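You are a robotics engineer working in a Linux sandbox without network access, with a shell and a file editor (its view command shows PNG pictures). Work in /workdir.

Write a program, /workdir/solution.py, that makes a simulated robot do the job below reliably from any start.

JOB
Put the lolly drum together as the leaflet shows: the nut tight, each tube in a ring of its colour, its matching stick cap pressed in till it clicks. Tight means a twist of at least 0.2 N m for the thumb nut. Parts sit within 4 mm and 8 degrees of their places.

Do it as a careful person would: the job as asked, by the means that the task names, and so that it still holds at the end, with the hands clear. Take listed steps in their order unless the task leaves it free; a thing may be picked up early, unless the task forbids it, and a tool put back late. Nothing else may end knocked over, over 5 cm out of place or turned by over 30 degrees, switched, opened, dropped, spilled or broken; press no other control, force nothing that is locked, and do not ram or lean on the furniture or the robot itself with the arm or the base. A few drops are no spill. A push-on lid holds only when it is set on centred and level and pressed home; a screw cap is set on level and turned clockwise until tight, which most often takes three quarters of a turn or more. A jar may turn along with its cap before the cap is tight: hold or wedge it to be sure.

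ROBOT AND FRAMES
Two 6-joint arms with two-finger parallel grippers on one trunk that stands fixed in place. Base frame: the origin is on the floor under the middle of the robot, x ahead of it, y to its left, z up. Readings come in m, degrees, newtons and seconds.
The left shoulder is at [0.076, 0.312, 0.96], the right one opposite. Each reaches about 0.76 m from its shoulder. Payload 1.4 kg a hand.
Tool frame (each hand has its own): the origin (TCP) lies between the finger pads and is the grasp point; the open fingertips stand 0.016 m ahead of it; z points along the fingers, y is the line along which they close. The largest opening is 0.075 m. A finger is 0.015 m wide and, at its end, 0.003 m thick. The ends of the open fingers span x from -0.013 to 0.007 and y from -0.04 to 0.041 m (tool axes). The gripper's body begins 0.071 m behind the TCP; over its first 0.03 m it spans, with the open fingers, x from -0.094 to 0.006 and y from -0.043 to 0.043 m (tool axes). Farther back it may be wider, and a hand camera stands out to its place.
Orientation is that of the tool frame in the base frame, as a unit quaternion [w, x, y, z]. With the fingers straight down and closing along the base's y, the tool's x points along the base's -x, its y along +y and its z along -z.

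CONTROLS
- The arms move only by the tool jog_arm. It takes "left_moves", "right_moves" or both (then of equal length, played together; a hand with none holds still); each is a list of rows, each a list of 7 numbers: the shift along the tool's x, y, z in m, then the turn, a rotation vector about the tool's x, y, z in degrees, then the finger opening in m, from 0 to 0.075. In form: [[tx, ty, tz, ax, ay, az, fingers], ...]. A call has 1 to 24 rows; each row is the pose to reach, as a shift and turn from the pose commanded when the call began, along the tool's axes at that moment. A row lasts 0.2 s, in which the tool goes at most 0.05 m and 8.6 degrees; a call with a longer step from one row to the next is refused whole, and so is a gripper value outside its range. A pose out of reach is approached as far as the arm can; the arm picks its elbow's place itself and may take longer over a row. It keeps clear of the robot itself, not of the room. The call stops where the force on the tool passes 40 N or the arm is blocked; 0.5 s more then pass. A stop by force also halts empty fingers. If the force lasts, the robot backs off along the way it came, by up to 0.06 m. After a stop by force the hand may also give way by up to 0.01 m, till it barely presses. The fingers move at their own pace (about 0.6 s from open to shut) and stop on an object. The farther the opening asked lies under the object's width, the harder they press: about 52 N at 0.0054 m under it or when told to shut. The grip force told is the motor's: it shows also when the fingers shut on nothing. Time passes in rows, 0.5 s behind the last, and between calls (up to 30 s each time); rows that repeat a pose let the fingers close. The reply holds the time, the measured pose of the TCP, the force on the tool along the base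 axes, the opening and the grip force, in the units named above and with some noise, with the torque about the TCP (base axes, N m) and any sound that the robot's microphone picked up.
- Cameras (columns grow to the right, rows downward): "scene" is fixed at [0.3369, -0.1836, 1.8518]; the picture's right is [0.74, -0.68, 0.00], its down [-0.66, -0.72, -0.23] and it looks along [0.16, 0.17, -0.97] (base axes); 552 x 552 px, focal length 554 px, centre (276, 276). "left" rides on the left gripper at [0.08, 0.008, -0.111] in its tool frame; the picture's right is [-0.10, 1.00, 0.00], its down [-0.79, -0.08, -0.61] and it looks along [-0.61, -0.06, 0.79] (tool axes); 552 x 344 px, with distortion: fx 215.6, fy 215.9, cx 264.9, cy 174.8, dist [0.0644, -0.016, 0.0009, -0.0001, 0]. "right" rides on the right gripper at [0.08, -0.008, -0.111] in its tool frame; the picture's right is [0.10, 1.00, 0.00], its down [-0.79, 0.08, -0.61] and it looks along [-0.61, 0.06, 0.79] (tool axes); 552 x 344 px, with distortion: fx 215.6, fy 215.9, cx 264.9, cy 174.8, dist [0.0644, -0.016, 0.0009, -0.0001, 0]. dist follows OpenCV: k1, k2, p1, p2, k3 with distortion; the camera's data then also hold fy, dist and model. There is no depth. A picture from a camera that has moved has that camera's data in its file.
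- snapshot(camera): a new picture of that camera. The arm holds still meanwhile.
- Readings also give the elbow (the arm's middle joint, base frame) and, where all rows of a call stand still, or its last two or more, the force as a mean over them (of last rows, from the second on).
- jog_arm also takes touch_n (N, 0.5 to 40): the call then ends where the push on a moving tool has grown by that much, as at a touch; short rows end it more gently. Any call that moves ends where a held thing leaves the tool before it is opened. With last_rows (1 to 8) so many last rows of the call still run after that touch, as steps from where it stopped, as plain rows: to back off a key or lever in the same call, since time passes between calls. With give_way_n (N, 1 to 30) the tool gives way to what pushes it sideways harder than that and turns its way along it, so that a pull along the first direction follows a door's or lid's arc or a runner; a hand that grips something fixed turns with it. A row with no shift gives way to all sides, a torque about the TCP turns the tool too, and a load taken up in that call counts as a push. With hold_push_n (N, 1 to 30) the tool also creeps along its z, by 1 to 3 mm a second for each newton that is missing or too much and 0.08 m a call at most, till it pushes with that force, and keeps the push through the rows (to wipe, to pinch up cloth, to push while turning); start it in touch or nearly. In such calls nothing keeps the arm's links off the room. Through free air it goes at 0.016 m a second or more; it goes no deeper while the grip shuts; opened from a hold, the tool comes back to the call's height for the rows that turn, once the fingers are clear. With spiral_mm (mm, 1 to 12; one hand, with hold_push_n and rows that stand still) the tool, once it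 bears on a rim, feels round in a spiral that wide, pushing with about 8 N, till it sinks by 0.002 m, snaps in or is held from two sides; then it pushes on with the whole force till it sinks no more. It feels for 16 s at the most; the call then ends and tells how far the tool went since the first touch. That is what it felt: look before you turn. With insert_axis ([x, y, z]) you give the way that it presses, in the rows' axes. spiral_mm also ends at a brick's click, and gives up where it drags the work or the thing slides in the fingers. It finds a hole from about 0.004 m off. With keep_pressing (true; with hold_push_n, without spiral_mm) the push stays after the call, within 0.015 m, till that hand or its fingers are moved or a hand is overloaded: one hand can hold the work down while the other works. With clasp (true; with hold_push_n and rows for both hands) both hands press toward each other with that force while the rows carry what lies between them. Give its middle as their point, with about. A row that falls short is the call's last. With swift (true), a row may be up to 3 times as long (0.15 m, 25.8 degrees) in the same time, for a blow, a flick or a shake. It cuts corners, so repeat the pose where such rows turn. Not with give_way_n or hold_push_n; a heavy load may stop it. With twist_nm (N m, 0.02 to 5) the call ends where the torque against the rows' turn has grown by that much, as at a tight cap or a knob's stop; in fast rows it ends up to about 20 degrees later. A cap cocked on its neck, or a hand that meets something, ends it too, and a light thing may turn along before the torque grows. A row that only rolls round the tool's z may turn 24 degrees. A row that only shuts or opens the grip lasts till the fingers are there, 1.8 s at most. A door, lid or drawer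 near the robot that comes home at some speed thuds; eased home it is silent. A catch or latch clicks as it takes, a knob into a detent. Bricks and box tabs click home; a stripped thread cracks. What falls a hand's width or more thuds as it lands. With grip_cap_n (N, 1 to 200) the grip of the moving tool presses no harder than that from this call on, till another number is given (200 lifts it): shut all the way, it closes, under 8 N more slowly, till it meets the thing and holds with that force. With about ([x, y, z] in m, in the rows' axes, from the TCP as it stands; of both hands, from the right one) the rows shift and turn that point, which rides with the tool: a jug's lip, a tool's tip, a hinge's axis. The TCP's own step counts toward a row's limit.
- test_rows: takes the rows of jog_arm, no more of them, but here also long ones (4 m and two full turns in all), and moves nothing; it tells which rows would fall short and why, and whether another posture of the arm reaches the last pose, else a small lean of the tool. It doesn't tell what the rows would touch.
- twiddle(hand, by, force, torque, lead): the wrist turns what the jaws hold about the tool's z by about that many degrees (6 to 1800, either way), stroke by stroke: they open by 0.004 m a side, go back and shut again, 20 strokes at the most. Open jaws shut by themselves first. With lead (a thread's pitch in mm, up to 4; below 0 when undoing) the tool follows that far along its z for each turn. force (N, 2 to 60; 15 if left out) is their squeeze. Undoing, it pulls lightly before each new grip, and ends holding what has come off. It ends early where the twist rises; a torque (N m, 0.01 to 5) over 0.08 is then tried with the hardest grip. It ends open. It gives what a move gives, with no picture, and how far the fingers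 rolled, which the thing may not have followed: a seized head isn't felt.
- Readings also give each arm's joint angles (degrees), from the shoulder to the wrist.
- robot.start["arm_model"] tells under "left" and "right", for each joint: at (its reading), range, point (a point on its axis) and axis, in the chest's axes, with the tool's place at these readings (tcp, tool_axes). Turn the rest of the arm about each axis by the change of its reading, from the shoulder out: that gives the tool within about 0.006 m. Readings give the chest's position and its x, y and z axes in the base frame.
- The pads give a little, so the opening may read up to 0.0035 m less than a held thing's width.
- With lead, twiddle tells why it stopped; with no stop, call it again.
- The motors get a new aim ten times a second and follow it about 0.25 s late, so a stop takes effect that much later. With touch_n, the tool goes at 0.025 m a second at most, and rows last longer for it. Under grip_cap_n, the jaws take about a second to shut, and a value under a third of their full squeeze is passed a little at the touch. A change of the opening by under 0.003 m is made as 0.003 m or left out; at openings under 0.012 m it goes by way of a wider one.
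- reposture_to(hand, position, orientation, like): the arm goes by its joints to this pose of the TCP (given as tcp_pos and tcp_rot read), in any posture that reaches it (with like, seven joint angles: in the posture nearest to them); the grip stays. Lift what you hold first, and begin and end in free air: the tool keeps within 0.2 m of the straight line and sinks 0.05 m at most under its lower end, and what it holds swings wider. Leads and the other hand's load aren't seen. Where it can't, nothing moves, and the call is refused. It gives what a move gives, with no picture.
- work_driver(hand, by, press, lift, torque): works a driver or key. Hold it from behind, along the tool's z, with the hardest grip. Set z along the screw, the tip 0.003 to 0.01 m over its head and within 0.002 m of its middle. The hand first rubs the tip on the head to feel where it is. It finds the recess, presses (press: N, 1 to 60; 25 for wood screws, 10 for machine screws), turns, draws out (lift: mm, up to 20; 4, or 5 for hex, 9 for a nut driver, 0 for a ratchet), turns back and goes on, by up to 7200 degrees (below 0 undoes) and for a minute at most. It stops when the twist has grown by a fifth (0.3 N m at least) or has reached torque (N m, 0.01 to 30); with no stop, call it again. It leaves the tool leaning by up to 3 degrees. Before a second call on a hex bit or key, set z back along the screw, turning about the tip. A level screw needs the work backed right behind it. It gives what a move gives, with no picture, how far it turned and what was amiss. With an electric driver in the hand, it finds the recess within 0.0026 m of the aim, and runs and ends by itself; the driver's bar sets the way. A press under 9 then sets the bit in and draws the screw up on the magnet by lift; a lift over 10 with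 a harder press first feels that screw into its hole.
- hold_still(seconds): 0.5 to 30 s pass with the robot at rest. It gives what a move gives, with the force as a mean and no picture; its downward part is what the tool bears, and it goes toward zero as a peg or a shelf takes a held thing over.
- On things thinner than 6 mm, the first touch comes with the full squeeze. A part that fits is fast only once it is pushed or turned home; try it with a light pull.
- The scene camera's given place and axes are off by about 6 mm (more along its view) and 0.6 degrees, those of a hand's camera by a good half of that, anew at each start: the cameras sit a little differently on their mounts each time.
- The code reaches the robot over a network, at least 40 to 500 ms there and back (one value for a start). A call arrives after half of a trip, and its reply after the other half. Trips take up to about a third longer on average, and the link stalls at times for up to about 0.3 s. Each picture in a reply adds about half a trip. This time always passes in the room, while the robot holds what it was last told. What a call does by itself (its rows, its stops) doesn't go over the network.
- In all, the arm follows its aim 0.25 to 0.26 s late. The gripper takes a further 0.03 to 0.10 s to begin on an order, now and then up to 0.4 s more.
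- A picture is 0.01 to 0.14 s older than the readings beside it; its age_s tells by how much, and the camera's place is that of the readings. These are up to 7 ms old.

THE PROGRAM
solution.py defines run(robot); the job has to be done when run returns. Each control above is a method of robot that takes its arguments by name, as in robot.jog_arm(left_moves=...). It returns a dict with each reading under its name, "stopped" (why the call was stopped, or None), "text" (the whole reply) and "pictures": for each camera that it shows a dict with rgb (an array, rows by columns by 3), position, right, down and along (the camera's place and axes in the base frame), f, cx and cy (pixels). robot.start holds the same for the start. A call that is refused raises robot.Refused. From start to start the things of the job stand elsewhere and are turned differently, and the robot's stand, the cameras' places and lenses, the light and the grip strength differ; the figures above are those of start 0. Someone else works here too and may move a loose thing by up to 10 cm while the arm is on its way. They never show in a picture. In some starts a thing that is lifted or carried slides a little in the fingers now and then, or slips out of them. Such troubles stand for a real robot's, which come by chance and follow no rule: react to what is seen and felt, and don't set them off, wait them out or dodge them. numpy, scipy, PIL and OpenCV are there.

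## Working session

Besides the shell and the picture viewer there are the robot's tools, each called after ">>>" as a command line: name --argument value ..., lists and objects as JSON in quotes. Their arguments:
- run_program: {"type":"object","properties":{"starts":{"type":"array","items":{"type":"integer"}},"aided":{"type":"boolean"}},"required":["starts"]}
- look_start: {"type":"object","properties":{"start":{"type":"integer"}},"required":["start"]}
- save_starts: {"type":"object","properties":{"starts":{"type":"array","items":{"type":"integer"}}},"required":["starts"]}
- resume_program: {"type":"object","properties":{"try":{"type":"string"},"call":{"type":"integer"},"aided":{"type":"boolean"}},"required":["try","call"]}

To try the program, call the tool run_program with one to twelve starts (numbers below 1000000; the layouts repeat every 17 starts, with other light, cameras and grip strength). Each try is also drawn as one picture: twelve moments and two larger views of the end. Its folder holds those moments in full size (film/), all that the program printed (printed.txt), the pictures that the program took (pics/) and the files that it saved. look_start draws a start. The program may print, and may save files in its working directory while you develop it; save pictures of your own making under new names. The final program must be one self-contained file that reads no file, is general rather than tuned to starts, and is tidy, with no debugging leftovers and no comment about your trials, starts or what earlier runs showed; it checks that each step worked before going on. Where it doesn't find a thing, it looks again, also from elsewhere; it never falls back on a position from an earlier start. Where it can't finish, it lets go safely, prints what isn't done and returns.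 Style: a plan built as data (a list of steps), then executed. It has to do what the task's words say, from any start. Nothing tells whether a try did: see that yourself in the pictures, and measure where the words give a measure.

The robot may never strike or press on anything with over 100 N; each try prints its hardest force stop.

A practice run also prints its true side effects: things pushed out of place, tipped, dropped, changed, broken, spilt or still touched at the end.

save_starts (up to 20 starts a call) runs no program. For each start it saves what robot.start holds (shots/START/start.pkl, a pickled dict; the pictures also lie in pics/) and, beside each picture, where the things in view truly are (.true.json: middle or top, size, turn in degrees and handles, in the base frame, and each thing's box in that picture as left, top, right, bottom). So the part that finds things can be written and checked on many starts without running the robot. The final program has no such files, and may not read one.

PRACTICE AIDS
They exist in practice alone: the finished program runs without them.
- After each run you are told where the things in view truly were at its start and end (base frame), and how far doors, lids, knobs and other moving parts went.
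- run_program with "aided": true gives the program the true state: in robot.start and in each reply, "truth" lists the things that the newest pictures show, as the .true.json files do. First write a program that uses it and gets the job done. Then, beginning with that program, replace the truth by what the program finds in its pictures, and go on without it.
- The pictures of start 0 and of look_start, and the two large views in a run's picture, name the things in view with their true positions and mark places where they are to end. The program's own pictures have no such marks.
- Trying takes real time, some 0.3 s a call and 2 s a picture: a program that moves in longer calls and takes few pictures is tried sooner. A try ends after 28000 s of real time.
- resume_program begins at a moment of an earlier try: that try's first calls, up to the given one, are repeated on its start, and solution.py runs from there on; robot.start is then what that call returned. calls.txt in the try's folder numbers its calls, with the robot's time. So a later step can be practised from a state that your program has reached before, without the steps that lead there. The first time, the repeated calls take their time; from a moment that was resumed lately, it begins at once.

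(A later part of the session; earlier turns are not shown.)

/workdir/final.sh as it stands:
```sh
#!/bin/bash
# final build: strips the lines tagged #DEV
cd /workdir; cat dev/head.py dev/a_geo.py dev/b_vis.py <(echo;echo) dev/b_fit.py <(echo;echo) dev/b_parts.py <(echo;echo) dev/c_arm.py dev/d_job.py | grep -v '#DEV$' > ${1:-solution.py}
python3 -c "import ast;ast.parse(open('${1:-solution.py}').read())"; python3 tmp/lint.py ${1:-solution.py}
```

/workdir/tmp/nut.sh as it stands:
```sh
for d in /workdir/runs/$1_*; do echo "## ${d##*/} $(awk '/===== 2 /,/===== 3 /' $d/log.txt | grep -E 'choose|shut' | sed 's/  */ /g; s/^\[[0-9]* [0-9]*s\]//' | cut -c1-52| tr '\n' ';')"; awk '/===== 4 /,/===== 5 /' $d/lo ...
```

>>> run_program --starts '[215,213,220,212,219]' --aided true

```text
start 215: the program ran to its end; ended at 209 s after 128 calls; force stops 0; side effects: none; picture: runs/041_start215/film.png
truly, at the start (base frame, m): lolly drum middle [0.599, 0.051, 0.787], turned -85.0 degrees; drum plate middle [0.671, 0.319, 0.734], turned -98.0 degrees; red lolly tube middle [0.559, -0.161, 0.774], turned -76.0 degrees; green lolly tube middle [0.497, -0.177, 0.774], turned -76.0 degrees; orange lolly tube middle [0.575, -0.223, 0.774], turned -76.0 degrees; red lolly tube middle [0.529, -0.301, 0.774], turned -76.0 degrees; green lolly tube middle [0.591, -0.285, 0.774], turned -76.0 degrees; orange lolly tube middle [0.513, -0.239, 0.774], turned -76.0 degrees; thumb nut middle [0.434, 0.046, 0.728], turned -113.0 degrees; red stick cap middle [0.42, 0.21, 0.771], turned -91.0 degrees; green stick cap middle [0.476, 0.209, 0.771], turned -91.0 degrees; orange stick cap middle [0.423, 0.318, 0.771], turned -91.0 degrees; red stick cap middle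 [0.477, 0.263, 0.771], turned -91.0 degrees; green stick cap middle [0.421, 0.264, 0.771], turned -91.0 degrees; orange stick cap middle [0.479, 0.317, 0.771], turned -91.0 degrees; stick holder middle [0.449, 0.264, 0.747], turned -91.0 degrees
truly, at the end (base frame, m): lolly drum middle [0.479, -0.007, 0.787], turned -91.0 degrees; drum plate middle [0.479, -0.008, 0.826], turned -89.0 degrees; red lolly tube middle [0.559, -0.161, 0.774], turned -76.0 degrees; green lolly tube middle [0.497, -0.177, 0.774], turned -76.0 degrees; orange lolly tube middle [0.575, -0.223, 0.774], turned -76.0 degrees; red lolly tube middle [0.529, -0.301, 0.774], turned -76.0 degrees; green lolly tube middle [0.591, -0.285, 0.774], turned -76.0 degrees; orange lolly tube middle [0.513, -0.239, 0.774], turned -76.0 degrees; thumb nut middle [0.479, -0.007, 0.855], turned -85.0 degrees; red stick cap middle [0.42, 0.21, 0.771], turned -91.0 degrees; green stick cap middle [0.476, 0.209, 0.771], turned -91.0 degrees; orange stick cap middle [0.423, 0.318, 0.771], turned -91.0 degrees; red stick cap middle [0.477, 0.263, 0.771], turned -91.0 degrees; green stick cap middle [0.421, 0.264, 0.771], turned -91.0 degrees; orange stick cap middle [0.479, 0.317, 0.771], turned -91.0 degrees; tube holder middle [0.544, -0.231, 0.74], turned -76.0 degrees
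Trying to put the plate on the post: a thing does not show where it was expected.
The lolly drum is put together.

start 213: the program ran to its end; ended at 226 s after 150 calls; force stops 0; side effects: none; picture: runs/041_start213/film.png
truly, at the start (base frame, m): lolly drum middle [0.592, 0.045, 0.787], turned -86.0 degrees; drum plate middle [0.653, 0.272, 0.734], turned -91.0 degrees; red lolly tube middle [0.58, -0.181, 0.774], turned -106.0 degrees; green lolly tube middle [0.519, -0.164, 0.774], turned -106.0 degrees; orange lolly tube middle [0.563, -0.243, 0.774], turned -106.0 degrees; red lolly tube middle [0.484, -0.287, 0.774], turned -106.0 degrees; green lolly tube middle [0.546, -0.304, 0.774], turned -106.0 degrees; orange lolly tube middle [0.501, -0.225, 0.774], turned -106.0 degrees; thumb nut middle [0.45, 0.122, 0.728], turned -110.0 degrees; red stick cap middle [0.432, 0.222, 0.771], turned -95.0 degrees; green stick cap middle [0.487, 0.218, 0.771], turned -95.0 degrees; orange stick cap middle [0.44, 0.33, 0.771], turned -95.0 degrees; red stick cap middle [0.492, 0.272, 0.771], turned -95.0 degrees; green stick cap middle [0.436, 0.276, 0.771], turned -95.0 degrees; orange stick cap middle [0.496, 0.326, 0.771], turned -95.0 degrees; stick holder middle [0.464, 0.274, 0.747], turned -95.0 degrees
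truly, at the end (base frame, m): lolly drum middle [0.481, -0.003, 0.787], turned -89.0 degrees; drum plate middle [0.48, -0.003, 0.826], turned -89.0 degrees; red lolly tube middle [0.58, -0.181, 0.774], turned -106.0 degrees; green lolly tube middle [0.519, -0.164, 0.774], turned -106.0 degrees; orange lolly tube middle [0.563, -0.243, 0.774], turned -106.0 degrees; red lolly tube middle [0.484, -0.287, 0.774], turned -106.0 degrees; green lolly tube middle [0.546, -0.304, 0.774], turned -106.0 degrees; orange lolly tube middle [0.501, -0.225, 0.774], turned -106.0 degrees; thumb nut middle [0.481, -0.003, 0.855], turned -120.0 degrees; red stick cap middle [0.432, 0.222, 0.771], turned -95.0 degrees; green stick cap middle [0.487, 0.218, 0.771], turned -95.0 degrees; orange stick cap middle [0.44, 0.33, 0.771], turned -95.0 degrees; red stick cap middle [0.492, 0.272, 0.771], turned -95.0 degrees; green stick cap middle [0.436, 0.276, 0.771], turned -95.0 degrees; orange stick cap middle [0.496, 0.326, 0.771], turned -95.0 degrees; tube holder middle [0.532, -0.234, 0.74], turned -106.0 degrees
Trying to put the plate on the post: a thing does not show where it was expected.
The lolly drum is put together.

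start 220: the program ran to its end; ended at 367 s after 205 calls; force stops 0; side effects: none; picture: runs/041_start220/film.png
truly, at the start (base frame, m): lolly drum middle [0.597, 0.048, 0.787], turned -96.0 degrees; drum plate middle [0.634, 0.328, 0.734], turned -90.0 degrees; red lolly tube middle [0.498, -0.154, 0.774], turned -91.0 degrees; green lolly tube middle [0.434, -0.153, 0.774], turned -91.0 degrees; orange lolly tube middle [0.497, -0.218, 0.774], turned -91.0 degrees; red lolly tube middle [0.432, -0.281, 0.774], turned -91.0 degrees; green lolly tube middle [0.496, -0.282, 0.774], turned -91.0 degrees; orange lolly tube middle [0.433, -0.217, 0.774], turned -91.0 degrees; thumb nut middle [0.446, -0.031, 0.728], turned -110.0 degrees; red stick cap middle [0.43, 0.215, 0.771], turned -93.0 degrees; green stick cap middle [0.486, 0.212, 0.771], turned -93.0 degrees; orange stick cap middle [0.435, 0.323, 0.771], turned -93.0 degrees; red stick cap middle [0.489, 0.266, 0.771], turned -93.0 degrees; green stick cap middle [0.433, 0.269, 0.771], turned -93.0 degrees; orange stick cap middle [0.491, 0.32, 0.771], turned -93.0 degrees; stick holder middle [0.461, 0.268, 0.747], turned -93.0 degrees
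truly, at the end (base frame, m): lolly drum middle [0.477, 0.002, 0.787], turned -95.0 degrees; drum plate middle [0.477, 0.001, 0.826], turned -92.0 degrees; red lolly tube middle [0.498, -0.154, 0.774], turned -91.0 degrees; green lolly tube middle [0.434, -0.153, 0.774], turned -91.0 degrees; orange lolly tube middle [0.497, -0.218, 0.774], turned -91.0 degrees; red lolly tube middle [0.432, -0.281, 0.774], turned -91.0 degrees; green lolly tube middle [0.496, -0.282, 0.774], turned -91.0 degrees; orange lolly tube middle [0.433, -0.217, 0.774], turned -91.0 degrees; thumb nut middle [0.477, 0.002, 0.855], turned -104.0 degrees; red stick cap middle [0.43, 0.215, 0.771], turned -93.0 degrees; green stick cap middle [0.486, 0.212, 0.771], turned -93.0 degrees; red stick cap middle [0.489, 0.266, 0.771], turned -93.0 degrees; green stick cap middle [0.433, 0.269, 0.771], turned -93.0 degrees; orange stick cap middle [0.491, 0.32, 0.771], turned -93.0 degrees; tube holder middle [0.465, -0.217, 0.74], turned -91.0 degrees; stick holder middle [0.461, 0.268, 0.747], turned -93.0 degrees
Trying to shove: a thing does not show where it was expected.
Trying to put the plate on the post: the left arm met something on its way.
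The lolly drum is put together.

start 212: the program ran to its end; ended at 233 s after 146 calls; force stops 0; side effects: none; picture: runs/041_start212/film.png
truly, at the start (base frame, m): lolly drum middle [0.593, 0.045, 0.787], turned -102.0 degrees; drum plate middle [0.661, 0.301, 0.734], turned -91.0 degrees; red lolly tube middle [0.504, -0.136, 0.774], turned -69.0 degrees; green lolly tube middle [0.444, -0.159, 0.774], turned -69.0 degrees; orange lolly tube middle [0.527, -0.196, 0.774], turned -69.0 degrees; red lolly tube middle [0.49, -0.279, 0.774], turned -69.0 degrees; green lolly tube middle [0.55, -0.256, 0.774], turned -69.0 degrees; orange lolly tube middle [0.467, -0.219, 0.774], turned -69.0 degrees; thumb nut middle [0.431, 0.062, 0.728], turned -74.0 degrees; red stick cap middle [0.443, 0.209, 0.771], turned -95.0 degrees; green stick cap middle [0.499, 0.204, 0.771], turned -95.0 degrees; orange stick cap middle [0.452, 0.317, 0.771], turned -95.0 degrees; red stick cap middle [0.503, 0.258, 0.771], turned -95.0 degrees; green stick cap middle [0.447, 0.263, 0.771], turned -95.0 degrees; orange stick cap middle [0.508, 0.312, 0.771], turned -95.0 degrees; stick holder middle [0.475, 0.261, 0.747], turned -95.0 degrees
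truly, at the end (base frame, m): lolly drum middle [0.476, -0.001, 0.787], turned -102.0 degrees; drum plate middle [0.475, -0.001, 0.826], turned -102.0 degrees; red lolly tube middle [0.504, -0.136, 0.774], turned -69.0 degrees; green lolly tube middle [0.444, -0.159, 0.774], turned -69.0 degrees; orange lolly tube middle [0.527, -0.196, 0.774], turned -69.0 degrees; red lolly tube middle [0.49, -0.279, 0.774], turned -69.0 degrees; green lolly tube middle [0.55, -0.256, 0.774], turned -69.0 degrees; orange lolly tube middle [0.467, -0.219, 0.774], turned -69.0 degrees; thumb nut middle [0.476, -0.001, 0.855], turned -105.0 degrees; red stick cap middle [0.443, 0.209, 0.771], turned -95.0 degrees; green stick cap middle [0.499, 0.205, 0.771], turned -95.0 degrees; orange stick cap middle [0.451, 0.317, 0.771], turned -95.0 degrees; red stick cap middle [0.503, 0.258, 0.771], turned -95.0 degrees; green stick cap middle [0.447, 0.263, 0.771], turned -95.0 degrees; orange stick cap middle [0.507, 0.312, 0.771], turned -95.0 degrees; tube holder middle [0.497, -0.207, 0.74], turned -69.0 degrees
Trying to put the plate on the post: a thing does not show where it was expected.
The lolly drum is put together.

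start 219: the program ran to its end; ended at 206 s after 127 calls; force stops 0; side effects: none; picture: runs/041_start219/film.png
truly, at the start (base frame, m): lolly drum middle [0.591, 0.039, 0.787], turned -91.0 degrees; drum plate middle [0.673, 0.268, 0.734], turned -97.0 degrees; red lolly tube middle [0.576, -0.195, 0.774], turned -120.0 degrees; green lolly tube middle [0.521, -0.163, 0.774], turned -120.0 degrees; orange lolly tube middle [0.544, -0.251, 0.774], turned -120.0 degrees; red lolly tube middle [0.457, -0.274, 0.774], turned -120.0 degrees; green lolly tube middle [0.512, -0.306, 0.774], turned -120.0 degrees; orange lolly tube middle [0.489, -0.219, 0.774], turned -120.0 degrees; thumb nut middle [0.458, 0.038, 0.728], turned -89.0 degrees; red stick cap middle [0.453, 0.255, 0.771], turned -87.0 degrees; green stick cap middle [0.509, 0.258, 0.771], turned -87.0 degrees; orange stick cap middle [0.447, 0.363, 0.771], turned -87.0 degrees; red stick cap middle [0.506, 0.312, 0.771], turned -87.0 degrees; green stick cap middle [0.45, 0.309, 0.771], turned -87.0 degrees; orange stick cap middle [0.503, 0.366, 0.771], turned -87.0 degrees; stick holder middle [0.478, 0.311, 0.747], turned -87.0 degrees
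truly, at the end (base frame, m): lolly drum middle [0.481, -0.011, 0.787], turned -96.0 degrees; drum plate middle [0.481, -0.011, 0.826], turned -93.0 degrees; red lolly tube middle [0.576, -0.195, 0.774], turned -120.0 degrees; green lolly tube middle [0.521, -0.163, 0.774], turned -120.0 degrees; orange lolly tube middle [0.544, -0.251, 0.774], turned -120.0 degrees; red lolly tube middle [0.457, -0.274, 0.774], turned -120.0 degrees; green lolly tube middle [0.512, -0.306, 0.774], turned -120.0 degrees; orange lolly tube middle [0.489, -0.219, 0.774], turned -120.0 degrees; thumb nut middle [0.481, -0.011, 0.855], turned -121.0 degrees; red stick cap middle [0.453, 0.255, 0.771], turned -87.0 degrees; green stick cap middle [0.509, 0.258, 0.771], turned -87.0 degrees; orange stick cap middle [0.447, 0.363, 0.771], turned -87.0 degrees; red stick cap middle [0.506, 0.312, 0.771], turned -87.0 degrees; green stick cap middle [0.45, 0.309, 0.771], turned -87.0 degrees; orange stick cap middle [0.503, 0.366, 0.771], turned -87.0 degrees; tube holder middle [0.517, -0.235, 0.74], turned -120.0 degrees
Trying to put the plate on the post: a thing does not show where it was expected.
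The lolly drum is put together.
```

```bash
cd /workdir; grep -E "TRICK|plate at|choose|shut|TROUBLE|plate sits" runs/041_*/log.txt | cut -c1-220; bash tmp/nut.sh 041 | cut -c1-220
```

```text
runs/041_start212/log.txt:[5 10s] choose left [678. 294. 744.] [ 50. -38.  46.] ahead -1
runs/041_start212/log.txt:[7 16s] plate at [660.4 302.3 724. ] [-17.6   8.3   4. ] True
runs/041_start212/log.txt:[11 22s] shut [ 0.   0.3 -0.3] 0.0372 [-7.6 -2.2  2.6]
runs/041_start212/log.txt:[36 66s] TRICK 2 [([0.729, 0.336, 0.734], -64.0, 0)]
runs/041_start212/log.txt:[38 71s] choose left [678. 294. 744.] [ 50. -38.  46.] ahead -1
runs/041_start212/log.txt:[40 77s] TROUBLE a thing does not show where it was expected @ fit_plate>take_plate>locate
runs/041_start212/log.txt:[48 97s] choose left [737.  327.6 744. ] [55. 10. 54.] ahead 2
runs/041_start212/log.txt:[51 103s] plate at [730.7 335.7 721.7] [-15.3   7.7   1.7] True
runs/041_start212/log.txt:[56 110s] shut [-0.4 -0.8 -1. ] 0.0369 [2.9 0.8 0.7]
runs/041_start212/log.txt:[101 157s] plate sits [ 1.   0.6 -0.5]
runs/041_start212/log.txt:[102 162s] choose left [444.  54. 738.] [30. -3. 26.] ahead -33
runs/041_start212/log.txt:[109 172s] shut [ 2.5 -2.4  3.2] 0.0268 [ 0.4 -1.4 -1. ]
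runs/041_start212/log.txt:[111 179s] choose right [591.9  46.9 843.3] [48. 33. 48.] ahead 33
runs/041_start212/log.txt:[123 205s] choose left [476.9  -2.2 873.4] [ 27. -36.  27.] ahead -36
runs/041_start213/log.txt:[5 10s] choose left [662. 268. 744.] [ 48. -48.  44.] ahead -3
runs/041_start213/log.txt:[7 16s] plate at [655.7 275.  734.1] [-6.3  7.  14.1] True
runs/041_start213/log.txt:[17 28s] shut [0.  0.5 0.7] 0.0376 [-6.7 -0.4  2.6]
runs/041_start213/log.txt:[34 62s] TRICK 0 [([0.745, 0.299, 0.734], -42.0, 0)]
runs/041_start213/log.txt:[36 67s] choose left [662. 268. 744.] [ 38. -41.  32.] ahead -3
runs/041_start213/log.txt:[38 72s] TROUBLE a thing does not show where it was expected @ fit_plate>take_plate>locate
runs/041_start213/log.txt:[46 92s] choose left [741.  294.1 744. ] [49.  7. 48.] ahead 0
runs/041_start213/log.txt:[49 98s] plate at [743.4 297.5 741.5] [-10.6   3.5  21.5] True
runs/041_start213/log.txt:[53 103s] shut [1.4 1.1 0.6] 0.0374 [-10.3  -0.2   2.1]
runs/041_start213/log.txt:[86 137s] plate sits [ 0.3 -0.  -0.8]
runs/041_start213/log.txt:[87 142s] choose left [454. 118. 738.] [ 27. -25.  24.] ahead -25
runs/041_start213/log.txt:[93 152s] shut [-0.1  1.4 -1. ] 0.0287 [-1.4 -0.4  3.5]
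runs/041_start213/log.txt:[95 158s] choose right [586.9  37.8 862.9] [46. 33. 46.] ahead 33
runs/041_start213/log.txt:[108 184s] choose left [477.3  -0.9 879.7] [ 24. -36.  24.] ahead -36
runs/041_start215/log.txt:[5 10s] choose left [676. 306. 744.] [ 42. -22.  40.] ahead 1
runs/041_start215/log.txt:[7 16s] plate at [672.  316.3 718. ] [-4.  10.3 -2. ] True
runs/041_start215/log.txt:[11 21s] shut [-0.7  0.6 -1.2] 0.0367 [2.7 0.9 2.6]
runs/041_start215/log.txt:[28 56s] TRICK 2 [([0.73, 0.337, 0.734], -64.0, 0)]
runs/041_start215/log.txt:[30 61s] choose left [676. 306. 744.] [ 42. -22.  40.] ahead 1
runs/041_start215/log.txt:[32 67s] TROUBLE a thing does not show where it was expected @ fit_plate>take_plate>locate
runs/041_start215/log.txt:[40 86s] choose left [726.7 323.7 744. ] [53. 10. 52.] ahead 2
runs/041_start215/log.txt:[43 92s] plate at [731.2 334.1 717.7] [-2.8 10.1 -2.3] True
runs/041_start215/log.txt:[47 97s] shut [ 0.3  0.1 -0.8] 0.0371 [-10.5  -0.9   3.4]
runs/041_start215/log.txt:[77 128s] plate sits [1.2 0.8 0.6]
runs/041_start215/log.txt:[78 134s] choose left [438.  34. 738.] [ 27. -65.  24.] ahead -35
runs/041_start215/log.txt:[84 144s] shut [-0.6 -1.2 -0.7] 0.0291 [-1.1  1.7  1.6]
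runs/041_start215/log.txt:[87 152s] choose right [598.9  50.  842. ] [46. 33. 46.] ahead 33
runs/041_start215/log.txt:[100 178s] choose left [477.1  -4.1 881.5] [ 24. -36.  24.] ahead -36
runs/041_start219/log.txt:[5 10s] choose left [680. 264. 744.] [ 56. -48.  52.] ahead -3
runs/041_start219/log.txt:[8 16s] plate at [672.6 266.3 722.9] [-7.4  2.3  2.9] True
runs/041_start219/log.txt:[15 24s] shut [ 0.2  1.  -0.6] 0.0375 [-3.3 -0.8  1.7]
runs/041_start219/log.txt:[32 59s] TRICK 1 [([0.733, 0.393, 0.734], -43.0, 0)]
runs/041_start219/log.txt:[34 64s] choose left [680. 264. 744.] [ 54. -48.  50.] ahead -3
runs/041_start219/log.txt:[37 70s] TROUBLE a thing does not show where it was expected @ fit_plate>take_plate>locate
runs/041_start219/log.txt:[45 89s] choose left [731.1 388.8 744. ] [54.  8. 52.] ahead 8
runs/041_start219/log.txt:[48 96s] plate at [732.7 391.5 724.8] [-7.3  1.5  4.8] True
runs/041_start219/log.txt:[53 102s] shut [ 1.1 -0.3  0.8] 0.0375 [-1.5 -0.2 -0.2]
runs/041_start219/log.txt:[76 128s] plate sits [ 0.3  0.  -0.4]
runs/041_start219/log.txt:[77 133s] choose left [464.  32. 738.] [48. -4. 44.] ahead -34
runs/041_start219/log.txt:[84 143s] shut [-0.2 -0.4  3. ] 0.0286 [ 1.1 -2.   0.3]
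runs/041_start219/log.txt:[87 151s] choose right [590.5  34.5 850.2] [44. 32. 44.] ahead 32
runs/041_start219/log.txt:[100 177s] choose left [476.8  -4.  885.1] [ 44. -36.  44.] ahead -36
runs/041_start220/log.txt:[5 11s] choose left [648. 340. 744.] [ 42. -34.  38.] ahead 4
runs/041_start220/log.txt:[7 18s] plate at [635.5 326.3 717.4] [-12.5 -13.7  -2.6] True
runs/041_start220/log.txt:[9 21s] TROUBLE a thing does not show where it was expected @ shove>take_plate>grasp>locate
runs/041_start220/log.txt:[17 42s] choose left [709.2 361.9 744. ] [49. 13. 48.] ahead 5
runs/041_start220/log.txt:[19 49s] plate at [697.5 349.6 715.2] [-12.5 -12.4  -4.8] True
runs/041_start220/log.txt:[23 56s] shut [-0.3  0.6 -0.9] 0.037 [-4.1  0.6  1.5]
runs/041_start220/log.txt:[41 95s] TRICK 1 [([0.73, 0.394, 0.734], -104.0, 0)]
runs/041_start220/log.txt:[43 101s] choose left [709.2 361.9 744. ] [48.  5. 48.] ahead 5
runs/041_start220/log.txt:[46 108s] plate at [732.3 393.4 715.3] [22.3 31.4 -4.7] False
runs/041_start220/log.txt:[46 108s] choose left [723.8 392.2 739.3] [54.  8. 54.] ahead 8
runs/041_start220/log.txt:[48 114s] plate at [732.1 396.6 715.1] [-0.1  3.3 -0.2] True
runs/041_start220/log.txt:[53 122s] shut [-0.  -1.2 -0.4] 0.0372 [ 0.1 -0.5  0.3]
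runs/041_start220/log.txt:[56 130s] TROUBLE the left arm met something on its way @ fit_plate>travel
runs/041_start220/log.txt:[122 230s] plate sits [ 1.1 -0.7 -0.5]
runs/041_start220/log.txt:[123 236s] choose left [454. -24. 738.] [ 24. -39.  24.] ahead -39
runs/041_start220/log.txt:[137 258s] shut [ 5.  -2.6  2.8] 0.0266 [-5.1  3.7  2.1]
runs/041_start220/log.txt:[140 267s] choose right [600.1  51.9 841.6] [46. 33. 46.] ahead 33
runs/041_start220/log.txt:[152 296s] choose left [474.    6.4 883.6] [ 81. -35.  21.] ahead -35
## 041_start212  choose left [678. 294. 744.] [ 50. -38. 46.] ahead ; choose left [737. 327.6 744. ] [55. 10. 54.] ahead ; shut [-0.4 -0.8 -1. ] 0.0369 [2.9 0.8 0.7];

## 041_start213  choose left [662. 268. 744.] [ 38. -41. 32.] ahead ; choose left [741. 294.1 744. ] [49. 7. 48.] ahead 0; shut [1.4 1.1 0.6] 0.0374 [-10.3 -0.2 2.1];

## 041_start215  choose left [676. 306. 744.] [ 42. -22. 40.] ahead ; choose left [726.7 323.7 744. ] [53. 10. 52.] ahead; shut [ 0.3 0.1 -0.8] 0.0371 [-10.5 -0.9 3.4];

## 041_start219  choose left [680. 264. 744.] [ 54. -48. 50.] ahead ; choose left [731.1 388.8 744. ] [54. 8. 52.] ahead ; shut [ 1.1 -0.3 0.8] 0.0375 [-1.5 -0.2 -0.2];

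## 041_start220  choose left [709.2 361.9 744. ] [48. 5. 48.] ahead ; choose left [723.8 392.2 739.3] [54. 8. 54.] ahead ; shut [-0. -1.2 -0.4] 0.0372 [ 0.1 -0.5 0.3];
```

```bash
cd /workdir && awk '/^\[4[0-9] /,0' runs/041_start220/log.txt | cut -c1-200 | grep -v "^\[.*fit " | head -150
```

```text
[41 95s] TRICK 1 [([0.73, 0.394, 0.734], -104.0, 0)]
[41 95s] ===== 2 fit_plate 0.0
[43 101s] choose left [709.2 361.9 744. ] [48.  5. 48.] ahead 5
[46 108s] plate at [732.3 393.4 715.3] [22.3 31.4 -4.7] False
[46 108s] choose left [723.8 392.2 739.3] [54.  8. 54.] ahead 8
[48 114s] plate at [732.1 396.6 715.1] [-0.1  3.3 -0.2] True
[53 122s] shut [-0.  -1.2 -0.4] 0.0372 [ 0.1 -0.5  0.3]
[56 130s] EXTRA {'left hand out of reach, approached as far as the arm can': 'row 20 (row 20: the arm would meet the other arm; short by 0.005 m and 0.0 degrees)'}
[56 130s] halted left [589.1  49.2 908.8] [-33.3  48.4  62.8  29.7  37.7 -36.3]
[56 130s] TROUBLE the left arm met something on its way @ fit_plate>travel
[57 130s] ===== 2 fit_plate 20.0
[61 142s] survey drum [606.  52. 720.] 0 1.09
[61 142s] survey tubes [ 470. -212.  720.] -90 0.72
[61 142s] survey caps [470. 278. 720.] -93 0.71
[65 154s] plate off [ 5.7 -1.  77.6] [1.9 1.6] [-2.5  3.6  0.1] 0
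[73 165s] plate off [ 3.3 -4.5 49. ] [ 2.2 -3.8] [-1.1 -0.   1.5] 0
[81 175s] plate off [ 4.2 -2.9 52.5] [ 2.7 -1.9] [-1.6 -1.5  0.4] 0
[89 185s] plate off [ 2.2 -2.7 50.1] [ 1.  -1.9] [-0.8 -0.7  0.2] 0
[90 188s] lowered 21.1 10.6 [-4.3  2.8 -0.6]
[91 188s] plate off [ 3.5 -2.9 39.4] [ 3.9 -3.1] [-1.2 -1.5  0.3] 1
[98 197s] plate off [ 1.5  0.5 46.9] [0.7 1. ] [-0.7  0.1 -0.2] 1
[99 200s] lowered 17.9 17.3 [-7.   4.3 -4.2]
[100 200s] plate off [ 0.8  2.1 30.7] [-0.1  2.7] [-1.8 -1.3 -0.1] 0
[108 209s] plate off [ 2.6 -2.9 31.8] [ 1.6 -2.2] [-0.8 -1.3  0.7] 0
[114 217s] plate off [ 0.9 -0.  30.3] [0.1 0.5] [-0.2 -0.1  0.1] 0
[115 220s] lowered 17.3 13.2 [-6.9  3.7 -2.9]
[116 220s] plate off [ 0.5 -0.2 17.6] [-0.6  0.5] [-0.9 -1.1  0.2] 0
[117 223s] lowered 29.6 15.5 [-10.6   6.8  -1.6]
[118 223s] plate off [ 1.3 -0.   2. ] seated
[122 230s] plate sits [ 1.1 -0.7 -0.5]
[123 236s] ===== 3 take_nut 0.0
[123 236s] choose left [454. -24. 738.] [ 24. -39.  24.] ahead -39
[137 258s] shut [ 5.  -2.6  2.8] 0.0266 [-5.1  3.7  2.1]
[138 260s] ===== 4 pull_drum 0.0
[140 267s] choose right [600.1  51.9 841.6] [46. 33. 46.] ahead 33
[145 280s] hub 0.0372
[146 284s] FAR [-47.5 -15.7 -34.2]
[146 284s] pulled [ 7.   4.9 -2.4] [12.4  6.   0.3] [ 2.1 -2.3 -0.8]
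[150 289s] ===== 5 start_nut 0.0
[152 296s] choose left [474.    6.4 883.6] [ 81. -35.  21.] ahead -35
[154 301s] in hand [-0.1 -0.  -0. ] 3.6
[163 313s] in hand [-0.2  0.3 -0. ] 1.0
[165 319s] ranged 21 20 0.8 -0.5 1.2
[165 319s] off [-0.8 -0.7  3.3] [-1.3 -0.4] T [-2.  0. 41.] tilt 0
[169 324s] in hand [ 0.6 -0.2  1.7] 0.6
[170 324s] ranged 20 22 0.88 -0.4 1.0
[170 324s] off [-0.2 -0.9  4.5] [-0.9 -0.4] T [-1.  0. 41.] tilt 1
[180 337s] in hand [-0.4  0.6 -1. ] 0.2
[181 337s] ranged 21 20 0.87 -0.1 1.1
[181 337s] off [0.2 0.  4.5] [-0.6  0.6] T [-1.  1. 42.] tilt 1
[186 344s] in hand [-0.1 -1.1 -0.5] 0.8
[187 344s] ranged 21 21 0.91 0.3 0.5
[187 344s] off [ 0.3 -2.3  4.4] [-0.5 -1.8] T [ 0. -2. 42.] tilt 1
[197 357s] in hand [ 0.1 -0.3  0.3] 0.5
[198 357s] ranged 21 20 0.91 0.0 0.9
[198 357s] off [1.6 0.1 4.9] [0.7 0.7] T [ 1.  1. 42.] tilt 1
[199 360s] lowered 15.9 13.1 [-7.8  4.9 -0.3]
[200 360s] in hand [-0.3  0.2 -0.2] 0.3
[201 360s] ranged 21 16 0.76 0.3 0.7
[201 360s] landed [ 0.6 -0.3 -7.7] T [ 0.  1. 29.] tilt 0
[205 366s] nut gap [0.2 0.1 6.2] -92.8 [([0.477, 0.002, 0.855], -104.0, 0)] [([0.477, 0.002, 0.787], -95.0, 0)]
```

```bash
cd /workdir && cat dev/c_arm.py
```

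```text
# ---------------------------------------------------------------- arms

SHOULDER, UPPER_ARM, FOREARM, FOREARM_BEND = 0.02, 0.264, 0.2522, 0.2402
WRIST, HAND, CRANK = 0.074, 0.1662, 0.044
STIFFNESS = np.array([80.0, 80.0, 80.0, 20.0, 10.0, 10.0])
STICTION = np.radians([0.2, 0.85, 0.4, 0.35, 0.3, 0.2])
JERKINESS = np.radians([0.08, 0.12, 0.25, 0.18, 0.15, 0.12])
WRIST_RANGE = np.radians([87.0, 87.0, 117.0])
WIDEST = 0.075
TCP, TIP = np.zeros(3), np.array([0.003, 0.0, 0.0157])

# The rim of a finger as its camera sees it, round the tip (tool x, outward from the opening, tool z).
FINGER = np.array([(-22.5, 1, -4.3), (-18.8, 1, 1.7), (-14.8, 1, 7.7), (-10.5, 1, 11.2), (-7.6, 1, 14.3), (-4.6, 1, 15.9),
                   (-0.3, 1, 16.1), (4.7, 1, 15.7), (7.7, 1.7, 9.2), (7.7, 2.5, 5.0), (7.7, 3.1, 1.6), (7.7, 3.9, -2.8),
                   (7.7, 5, -8.0), (7.7, 6, -13.9), (7.7, 8.7, -21.0), (7.7, 11.8, -29.0)]) / 1000
FINGER_ROOT = np.array([(8, 27, -72), (8, 1, -72), (-90, 1, -72)]) / 1000

# Balls (tool x, y, z and radius) that enclose the camera, the gripper's body and the roots of the fingers.
HAND_BALLS = np.array([(80, 0, -111, 20), (45, 0, -130, 20), (-20, 0, -100, 28), (-5, 45, -70, 16), (-5, -45, -70, 16),
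                       (-75, 30, -80, 20), (-75, -30, -80, 20), (-44, 0, -170, 40)]) / 1000
FINGER_BALLS = np.array([(0, 2, 8, 8), (0, 5, -20, 9), (-28, 3, -20, 9), (-5, 10, -45, 13), (-50, 5, -45, 11)]) / 1000


def tip_depth(tilt):
    """How far the fingertips reach below the TCP."""
    return -(attitude(0, tilt) @ TIP)[2]


def clearance(p, R, opening, posts):
    """How far the hand in a pose keeps from upright cylinders (x, y, radius, top)."""
    fingers = FINGER_BALLS + (0, opening / 2, 0, 0)
    balls = np.vstack([HAND_BALLS, fingers, fingers * (1, -1, 1, 1)])
    middles = p + balls[:, :3] @ R.T
    across = np.linalg.norm(middles[:, None, :2] - posts[:, :2], axis=2) - posts[:, 2]
    above = middles[:, 2:] - posts[:, 3]
    gap = np.hypot(np.maximum(across, 0), np.maximum(above, 0)) + np.minimum(np.maximum(across, above), 0)
    return float(np.min(gap - balls[:, 3:]))


class Arm:
    """One arm, steered in joint space so that its stiction and sag can be made up for."""

    def __init__(self, robot, side):
        self.robot, self.side = robot, side
        self.sign = 1 if side == 'left' else -1
        axis = robot.start['arm_model'][side]['point']
        self.base = np.array(robot.start['chest position']) + (axis[0][0], axis[0][1], axis[1][2])
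        self.heard = ''
        self.read(robot.start)
        self.aim = self.q.copy()
        self.grip = min(self.opening, WIDEST)
        self.lag = np.stack([np.zeros(6), STICTION], 1)
        self.lag_doubt = np.tile(np.diag(np.radians([0.2, 0.12]) ** 2), (6, 1, 1))
        self.droop = np.eye(3)
        self.mount = None
        self.load, self.source, self.weight = None, None, 0.0

    # Kinematics.

    def forward(self, q):
        swing, shoulder, elbow, pitch, yaw, roll = q
        out = level(np.degrees(swing))
        fore, lean = shoulder + elbow - FOREARM_BEND, np.pi - shoulder - elbow - pitch
        link, x0 = np.sin(lean) * out - np.cos(lean) * UP, -np.cos(lean) * out - np.sin(lean) * UP
        z = np.cos(yaw) * link + np.sin(yaw) * cross(UP, out)
        x = np.cos(roll) * x0 + np.sin(roll) * cross(z, x0)
        p = (self.base + out * (SHOULDER + UPPER_ARM * np.sin(shoulder) + FOREARM * np.sin(fore))
             + UP * (UPPER_ARM * np.cos(shoulder) + FOREARM * np.cos(fore)) + WRIST * link + HAND * z + CRANK * x)
        return p, np.column_stack([x, cross(z, x), z])

    def inverse(self, p, R):
        """Joint angles for a pose, and the distance from shoulder to wrist."""
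        x, z = R[:, 0], R[:, 2]
        w = p - CRANK * x - HAND * z - self.base
        swing = np.arctan2(w[1], w[0])
        out = level(np.degrees(swing))
        lean = np.arctan2(z @ out, -z[2])
        a, b = w @ out - WRIST * np.sin(lean) - SHOULDER, w[2] + WRIST * np.cos(lean)
        bend = np.arccos(np.clip((a * a + b * b - UPPER_ARM ** 2 - FOREARM ** 2) / (2 * UPPER_ARM * FOREARM), -1, 0.875))
        shoulder = np.arctan2(a, b) - np.arctan2(FOREARM * np.sin(bend), UPPER_ARM + FOREARM * np.cos(bend))
        elbow = bend + FOREARM_BEND
        x0 = -np.cos(lean) * out - np.sin(lean) * UP
        return np.array([swing, shoulder, elbow, np.pi - lean - shoulder - elbow, np.arcsin(z @ cross(UP, out)),
                         np.arctan2(x @ cross(z, x0), x @ x0)]), np.hypot(a, b)

    def jacobian(self, q, point=TCP):
        p, R = self.forward(q)
        moved = [self.forward(q + e) for e in 1e-5 * np.eye(6)]
        return np.array([[*(a + B @ point - p - R @ point), *rotvec(B @ R.T)] for a, B in moved]).T / 1e-5

    def lean(self, p):
        """The turn from the tool's orientation as read to its true one, with the tool at p."""
        swing = rot_z(bearing(p - self.base))
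        return swing @ self.droop @ swing.T

    def reaches(self, p, R, stretch=0.492):
        q, length = self.inverse(p, self.lean(p).T @ R)
        return 0.2 < length < stretch and np.all(np.abs(q[3:]) < WRIST_RANGE - np.radians([3, 7, 7]))

    # Readings.

    def read(self, reply):
        """Take the readings over; the finer TCP reading refines the joint angles."""
        side, sign = self.side, self.sign
        j = np.radians(reply[side + '_joint angles'])
        q = np.array([-sign * j[0], j[1], j[3], j[4], sign * (j[5] - np.pi / 2), -sign * j[6]])
        self.q = q + np.linalg.pinv(self.jacobian(q)[:3]) @ (reply[side + '_tcp_pos'] - self.forward(q)[0])
        self.p, self.R_read = self.forward(self.q)
        self.opening = reply[side + '_opening']
        self.force, self.torque = np.array(reply[side + '_contact_force']), np.array(reply[side + '_wrist_torque'])
        self.heard += str(reply.get('heard') or '')
        self.reply = reply  #DEV

    @property
    def R(self):
        return self.lean(self.p) @ self.R_read

    def at(self, point):
        return self.p + self.R @ point

    def local(self, point):
        return (point - self.p) @ self.R

    def placed(self, held):
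        """A body given in tool axes, in base axes."""
        return Body(held.pieces, self.at(held.p), self.R @ held.R)

    def hold(self, body):
        """Take note that a body rides with the tool."""
        self.load = Body(body.pieces, self.local(body.p), self.R.T @ body.R)

    def slant(self):
        """The tool's tilt at which its load stands upright."""
        return np.degrees(np.arctan2(-self.load.R[0, 2], -self.load.R[2, 2]))

    # The hand's camera.

    def finger_rims(self, points=FINGER):
        return [self.p + ((points + (0, self.opening / 2, 0)) * (1, side, 1)) @ self.R.T for side in (-1, 1)]

    def mask_fingers(self, view):
        for rim in self.finger_rims(np.vstack([FINGER, FINGER_ROOT])):
            cv2.fillPoly(view.hidden, [np.rint(view.project(rim)).astype(np.int32)], 1.0)

    def view(self):
        """A picture from the hand, placed by the corrected pose, with the fingers masked."""
        view = View(self.robot.snapshot(camera=self.side)['pictures'][self.side])
        lean = self.lean(self.p)
        view.p, view.R = self.p + lean @ (view.p - self.p), lean @ view.R
        if self.mount is None:
            self.mount = self.find_mount(view)
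        view.p = view.p + self.R @ self.mount
        self.mask_fingers(view)
        view.hidden[int(view.project(self.at((0, 0, -0.068))[None])[0, 1]):] = 1.0
        view.hidden = cv2.dilate(view.hidden, np.ones((7, 7), np.uint8))
        return view

    def find_mount(self, view):
        """How far the camera sits off its given place (tool axes), from where the open fingers show."""
        rims, normals = self.finger_rims(), []
        for rim in rims:
            pixels = view.project(rim)
            along = np.gradient(pixels, axis=0)
            normal = along[:, ::-1] * (1, -1) / np.linalg.norm(along, axis=1, keepdims=True)
            normals.append(normal * np.sign(np.sum(normal * (pixels - pixels.mean(0)))))
        rims, normals, best = np.vstack(rims), np.vstack(normals), np.zeros(3)
        for step, gap in ((0.0016, 2.0), (0.0004, 1.2), (0.0001, 1.0)):
            line = np.arange(-7, 8) * step
            shifts = best + np.stack(np.meshgrid(line, line, line), -1).reshape(-1, 3)
            pixels = view.project(rims - (shifts @ self.R.T)[:, None])
            inside, outside = (view.sample(view.maps['bright'], pixels + s * gap * normals) for s in (-1, 1))
            score = np.mean((outside - inside) / (0.1 + outside[len(shifts) // 2] + inside[len(shifts) // 2]), 1)
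            best = shifts[score.argmax()]
        if score.max() < 0.1:
            raise Trouble(f'the {self.side} camera does not show its fingers')
        return best

    def level_by(self, view, body, *more):
        """Learn how the tool leans from a body that stands level; the view and the bodies turn along."""
        turn, swing = between(body.R[:, 2], UP), rot_z(bearing(self.p - self.base))
        self.droop = swing.T @ turn @ swing @ self.droop
        for thing in (view, body, *more):
            thing.p, thing.R = self.p + turn @ (thing.p - self.p), turn @ thing.R

    # Motion.

    def split(self, start, end):
        """Joint aims from start to end, each within a row's length of the one before."""
        (a, A), (b, B) = self.forward(start), self.forward(end)
        if np.linalg.norm(b - a) < 0.047 and np.linalg.norm(rotvec(A.T @ B)) < 0.145:
            return [end]
        return self.split(start, (start + end) / 2) + self.split((start + end) / 2, end)

    def send(self, aims, grips=None, **options):
        """Play joint aims as rows; False if the robot stopped early or fell short."""
        grips = [self.grip] * len(aims) if grips is None else grips
        rows, last = [], self.aim
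        for aim, grip in zip(aims, grips):
            aim = np.concatenate([aim[:3], np.clip(aim[3:], -WRIST_RANGE, WRIST_RANGE)])
            rows += [(step, grip) for step in self.split(last, aim)]
            last = aim
        for first in range(0, len(rows), 24):
            p, R = self.forward(self.aim)
            poses = [(*self.forward(aim), grip) for aim, grip in rows[first:first + 24]]
            moves = [[float(v) for v in (*((a - p) @ R), *np.degrees(rotvec(R.T @ B)), grip)] for a, B, grip in poses]
            reply = self.robot.jog_arm(**{self.side + '_moves': moves}, **options)
            self.read(reply)
            self.aim, self.grip = rows[first:first + 24][-1]
            halted = reply['stopped'] or 'out of reach' in reply['text']
            if halted:
                self.aim = self.q.copy()
                self.lag_doubt[:, 0, 0] += np.radians(0.3) ** 2
                note('halted', self.side, mm(self.p), np.degrees(self.q))  #DEV
            elif np.linalg.norm(self.forward(self.aim)[0] - self.p) > 0.045 and self.force[2] < 6: note('FAR', mm(self.forward(self.aim)[0] - self.p))  #DEV
            if self.load is not None and self.opening < 0.005:
                raise Trouble(f'a part has slipped out of the {self.side} hand')
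            if halted:
                return False
        return True

    def follow(self, path, free=True, pull=None, **options):
        """Go through joint angles: moving joints lead by their sag and stiction, the others by their sag alone."""
        aims, last, way = [], self.q, np.zeros(6)
        for q in path:
            moving = np.abs(q - last) > np.radians(0.025)
            way, last = np.where(moving, np.sign(q - last), way), np.where(moving, q, last)
            aims.append(q + self.lag[:, 0] + way * self.lag[:, 1])
            if pull is not None:
                aims[-1] += min(len(aims) / min(len(path), 3), 1) * pull @ self.jacobian(q)[:3] / STIFFNESS
        done = self.send(aims + aims[-1:], **options)
        if done and free:
            for j in np.flatnonzero(way):
                h, doubt = np.array([1.0, way[j]]), self.lag_doubt[j] + np.diag(np.radians([0.04, 0.01]) ** 2)
                gain = doubt @ h / (h @ doubt @ h + JERKINESS[j] ** 2)
                self.lag[j] += gain * np.clip(self.aim[j] - self.q[j] - h @ self.lag[j], -0.06, 0.06)
                self.lag[j, 1] = np.clip(self.lag[j, 1], 0.3 * STICTION[j], 2.5 * STICTION[j])
                self.lag_doubt[j] = doubt - np.outer(gain, h @ doubt)
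        return done

    def line(self, poses, pace):
        """Joint angles along straight lines through poses, easing in and out."""
        poses = [(self.p, self.R_read)] + [(p, self.lean(p).T @ R) for p, R in poses]
        legs = [(a, A, b - a, rotvec(A.T @ B)) for (a, A), (b, B) in zip(poses, poses[1:])]
        ends = np.cumsum([0] + [max(np.linalg.norm(d), np.linalg.norm(w) * 0.3, 1e-6) for _, _, d, w in legs])
        count = int(min(1.6 * ends[-1] / pace, ends[-1] / pace + 2)) + 1
        steps, path = np.cumsum([min(k + 1, count - k, 3) for k in range(count)]), []
        for s in ends[-1] * steps / steps[-1]:
            k = min(np.searchsorted(ends, s) - 1, len(legs) - 1)
            (a, A, d, w), part = legs[k], (s - ends[k]) / (ends[k + 1] - ends[k])
            path.append(self.inverse(a + part * d, A @ rot(part * w))[0])
        return path

    def move(self, p, R=None, via=(), pace=0.03, **options):
        return self.follow(self.line([*via, (p, self.R if R is None else R)], pace), **options)

    def travel(self, p, R, height):
        """Up to a height, across, and down to a pose."""
        over = [np.array([*spot[:2], max(spot[2], height)]) for spot in (self.p, p)]
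        if not self.move(p, R, via=[(over[0], self.R), (over[1], R)]):
            raise Trouble(f'the {self.side} arm met something on its way')

    def settle(self, goal, point=TCP, across=0.001, height=0.002, tries=8):
        """Bring a point that rides with the tool to the goal, with the shoulder and wrist joints alone."""
        for _ in range(tries):
            miss = goal - self.at(point)
            if flat(miss) < across and abs(miss[2]) < height:
                return True
            J, step = self.jacobian(self.q, point)[:3], np.zeros(6)
            step[[3, 4]] = np.linalg.solve(J[:2, [3, 4]], miss[:2])
            if abs(miss[2] - J[2] @ step) > 0.7 * height:
                step[[1, 3, 4]] = np.linalg.solve(J[:, [1, 3, 4]], miss)
            step[np.linalg.norm(J * step, axis=0) < 0.4 * across] = 0.0
            if np.abs(step).max() > np.radians(1.5):
                self.move(self.p + miss, pace=0.01)
            else:
                self.follow([self.q + step])
        return False

    def reach(self, goal, R, point=TCP, via=(), pace=0.03, **tolerances):
        self.move(goal - R @ point, R, via, pace)
        return self.settle(goal, point, **tolerances)

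    def sinking(self, point):
        """The way that a point goes for each metre that the shoulder alone lets it down."""
        way = self.jacobian(self.q, point)[:3, 1]
        return way / -way[2]

    def lower(self, depth, point):
        """Let a point down with the shoulder alone, which moves smoothly; gives how far it sank."""
        start, turn = self.at(point)[2], -depth / self.jacobian(self.q, point)[2, 1]
        self.follow([self.q + turn * part * np.eye(6)[1] for part in np.linspace(0, 1, int(depth / 0.003) + 2)[1:]], free=False)
        note('lowered', mm(depth), mm(start - self.at(point)[2]), self.force)  #DEV
        return start - self.at(point)[2]

    def relax(self):
        """Stop pushing: aim where the joints stand."""
        self.send([(self.aim + self.q + self.lag[:, 0]) / 2, self.q + self.lag[:, 0]])

    def carry(self, weight):
        """Allow for the weight (N) that the tool bears from now on."""
        sag, self.weight = self.jacobian(self.q)[2] * (weight - self.weight) / STIFFNESS, weight
        self.lag[:, 0] += sag
        self.lag_doubt[:, 0, 0] += (sag / 2) ** 2

    def bear(self, force, rows=4, point=TCP):
        """Push with a force (base axes) from where the tool stands."""
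        give = self.jacobian(self.q, point)[:3].T @ force / STIFFNESS
        aim = self.q + self.lag[:, 0] + give + np.clip(give, -self.lag[:, 1], self.lag[:, 1])
        return self.send([self.aim + (aim - self.aim) * k / rows for k in range(1, rows + 1)] + [aim] * 2)

    def fingers(self, opening, rows=1, **options):
        return self.send([self.aim] * rows, [opening] * rows, **options)
```

```bash
cd /workdir && ./final.sh && wc -l solution.py && cp solution.py old/final_042.py && rm -rf old/dev_042 && cp -r dev old/dev_042 && grep -nE "note\(|DEV|trick|NOSCENE|_where|Spy" solution.py
```

```text
unused in choose {'heading'}
unused in survey {'body'}
unused in take_nut {'h'}
1496 solution.py
```

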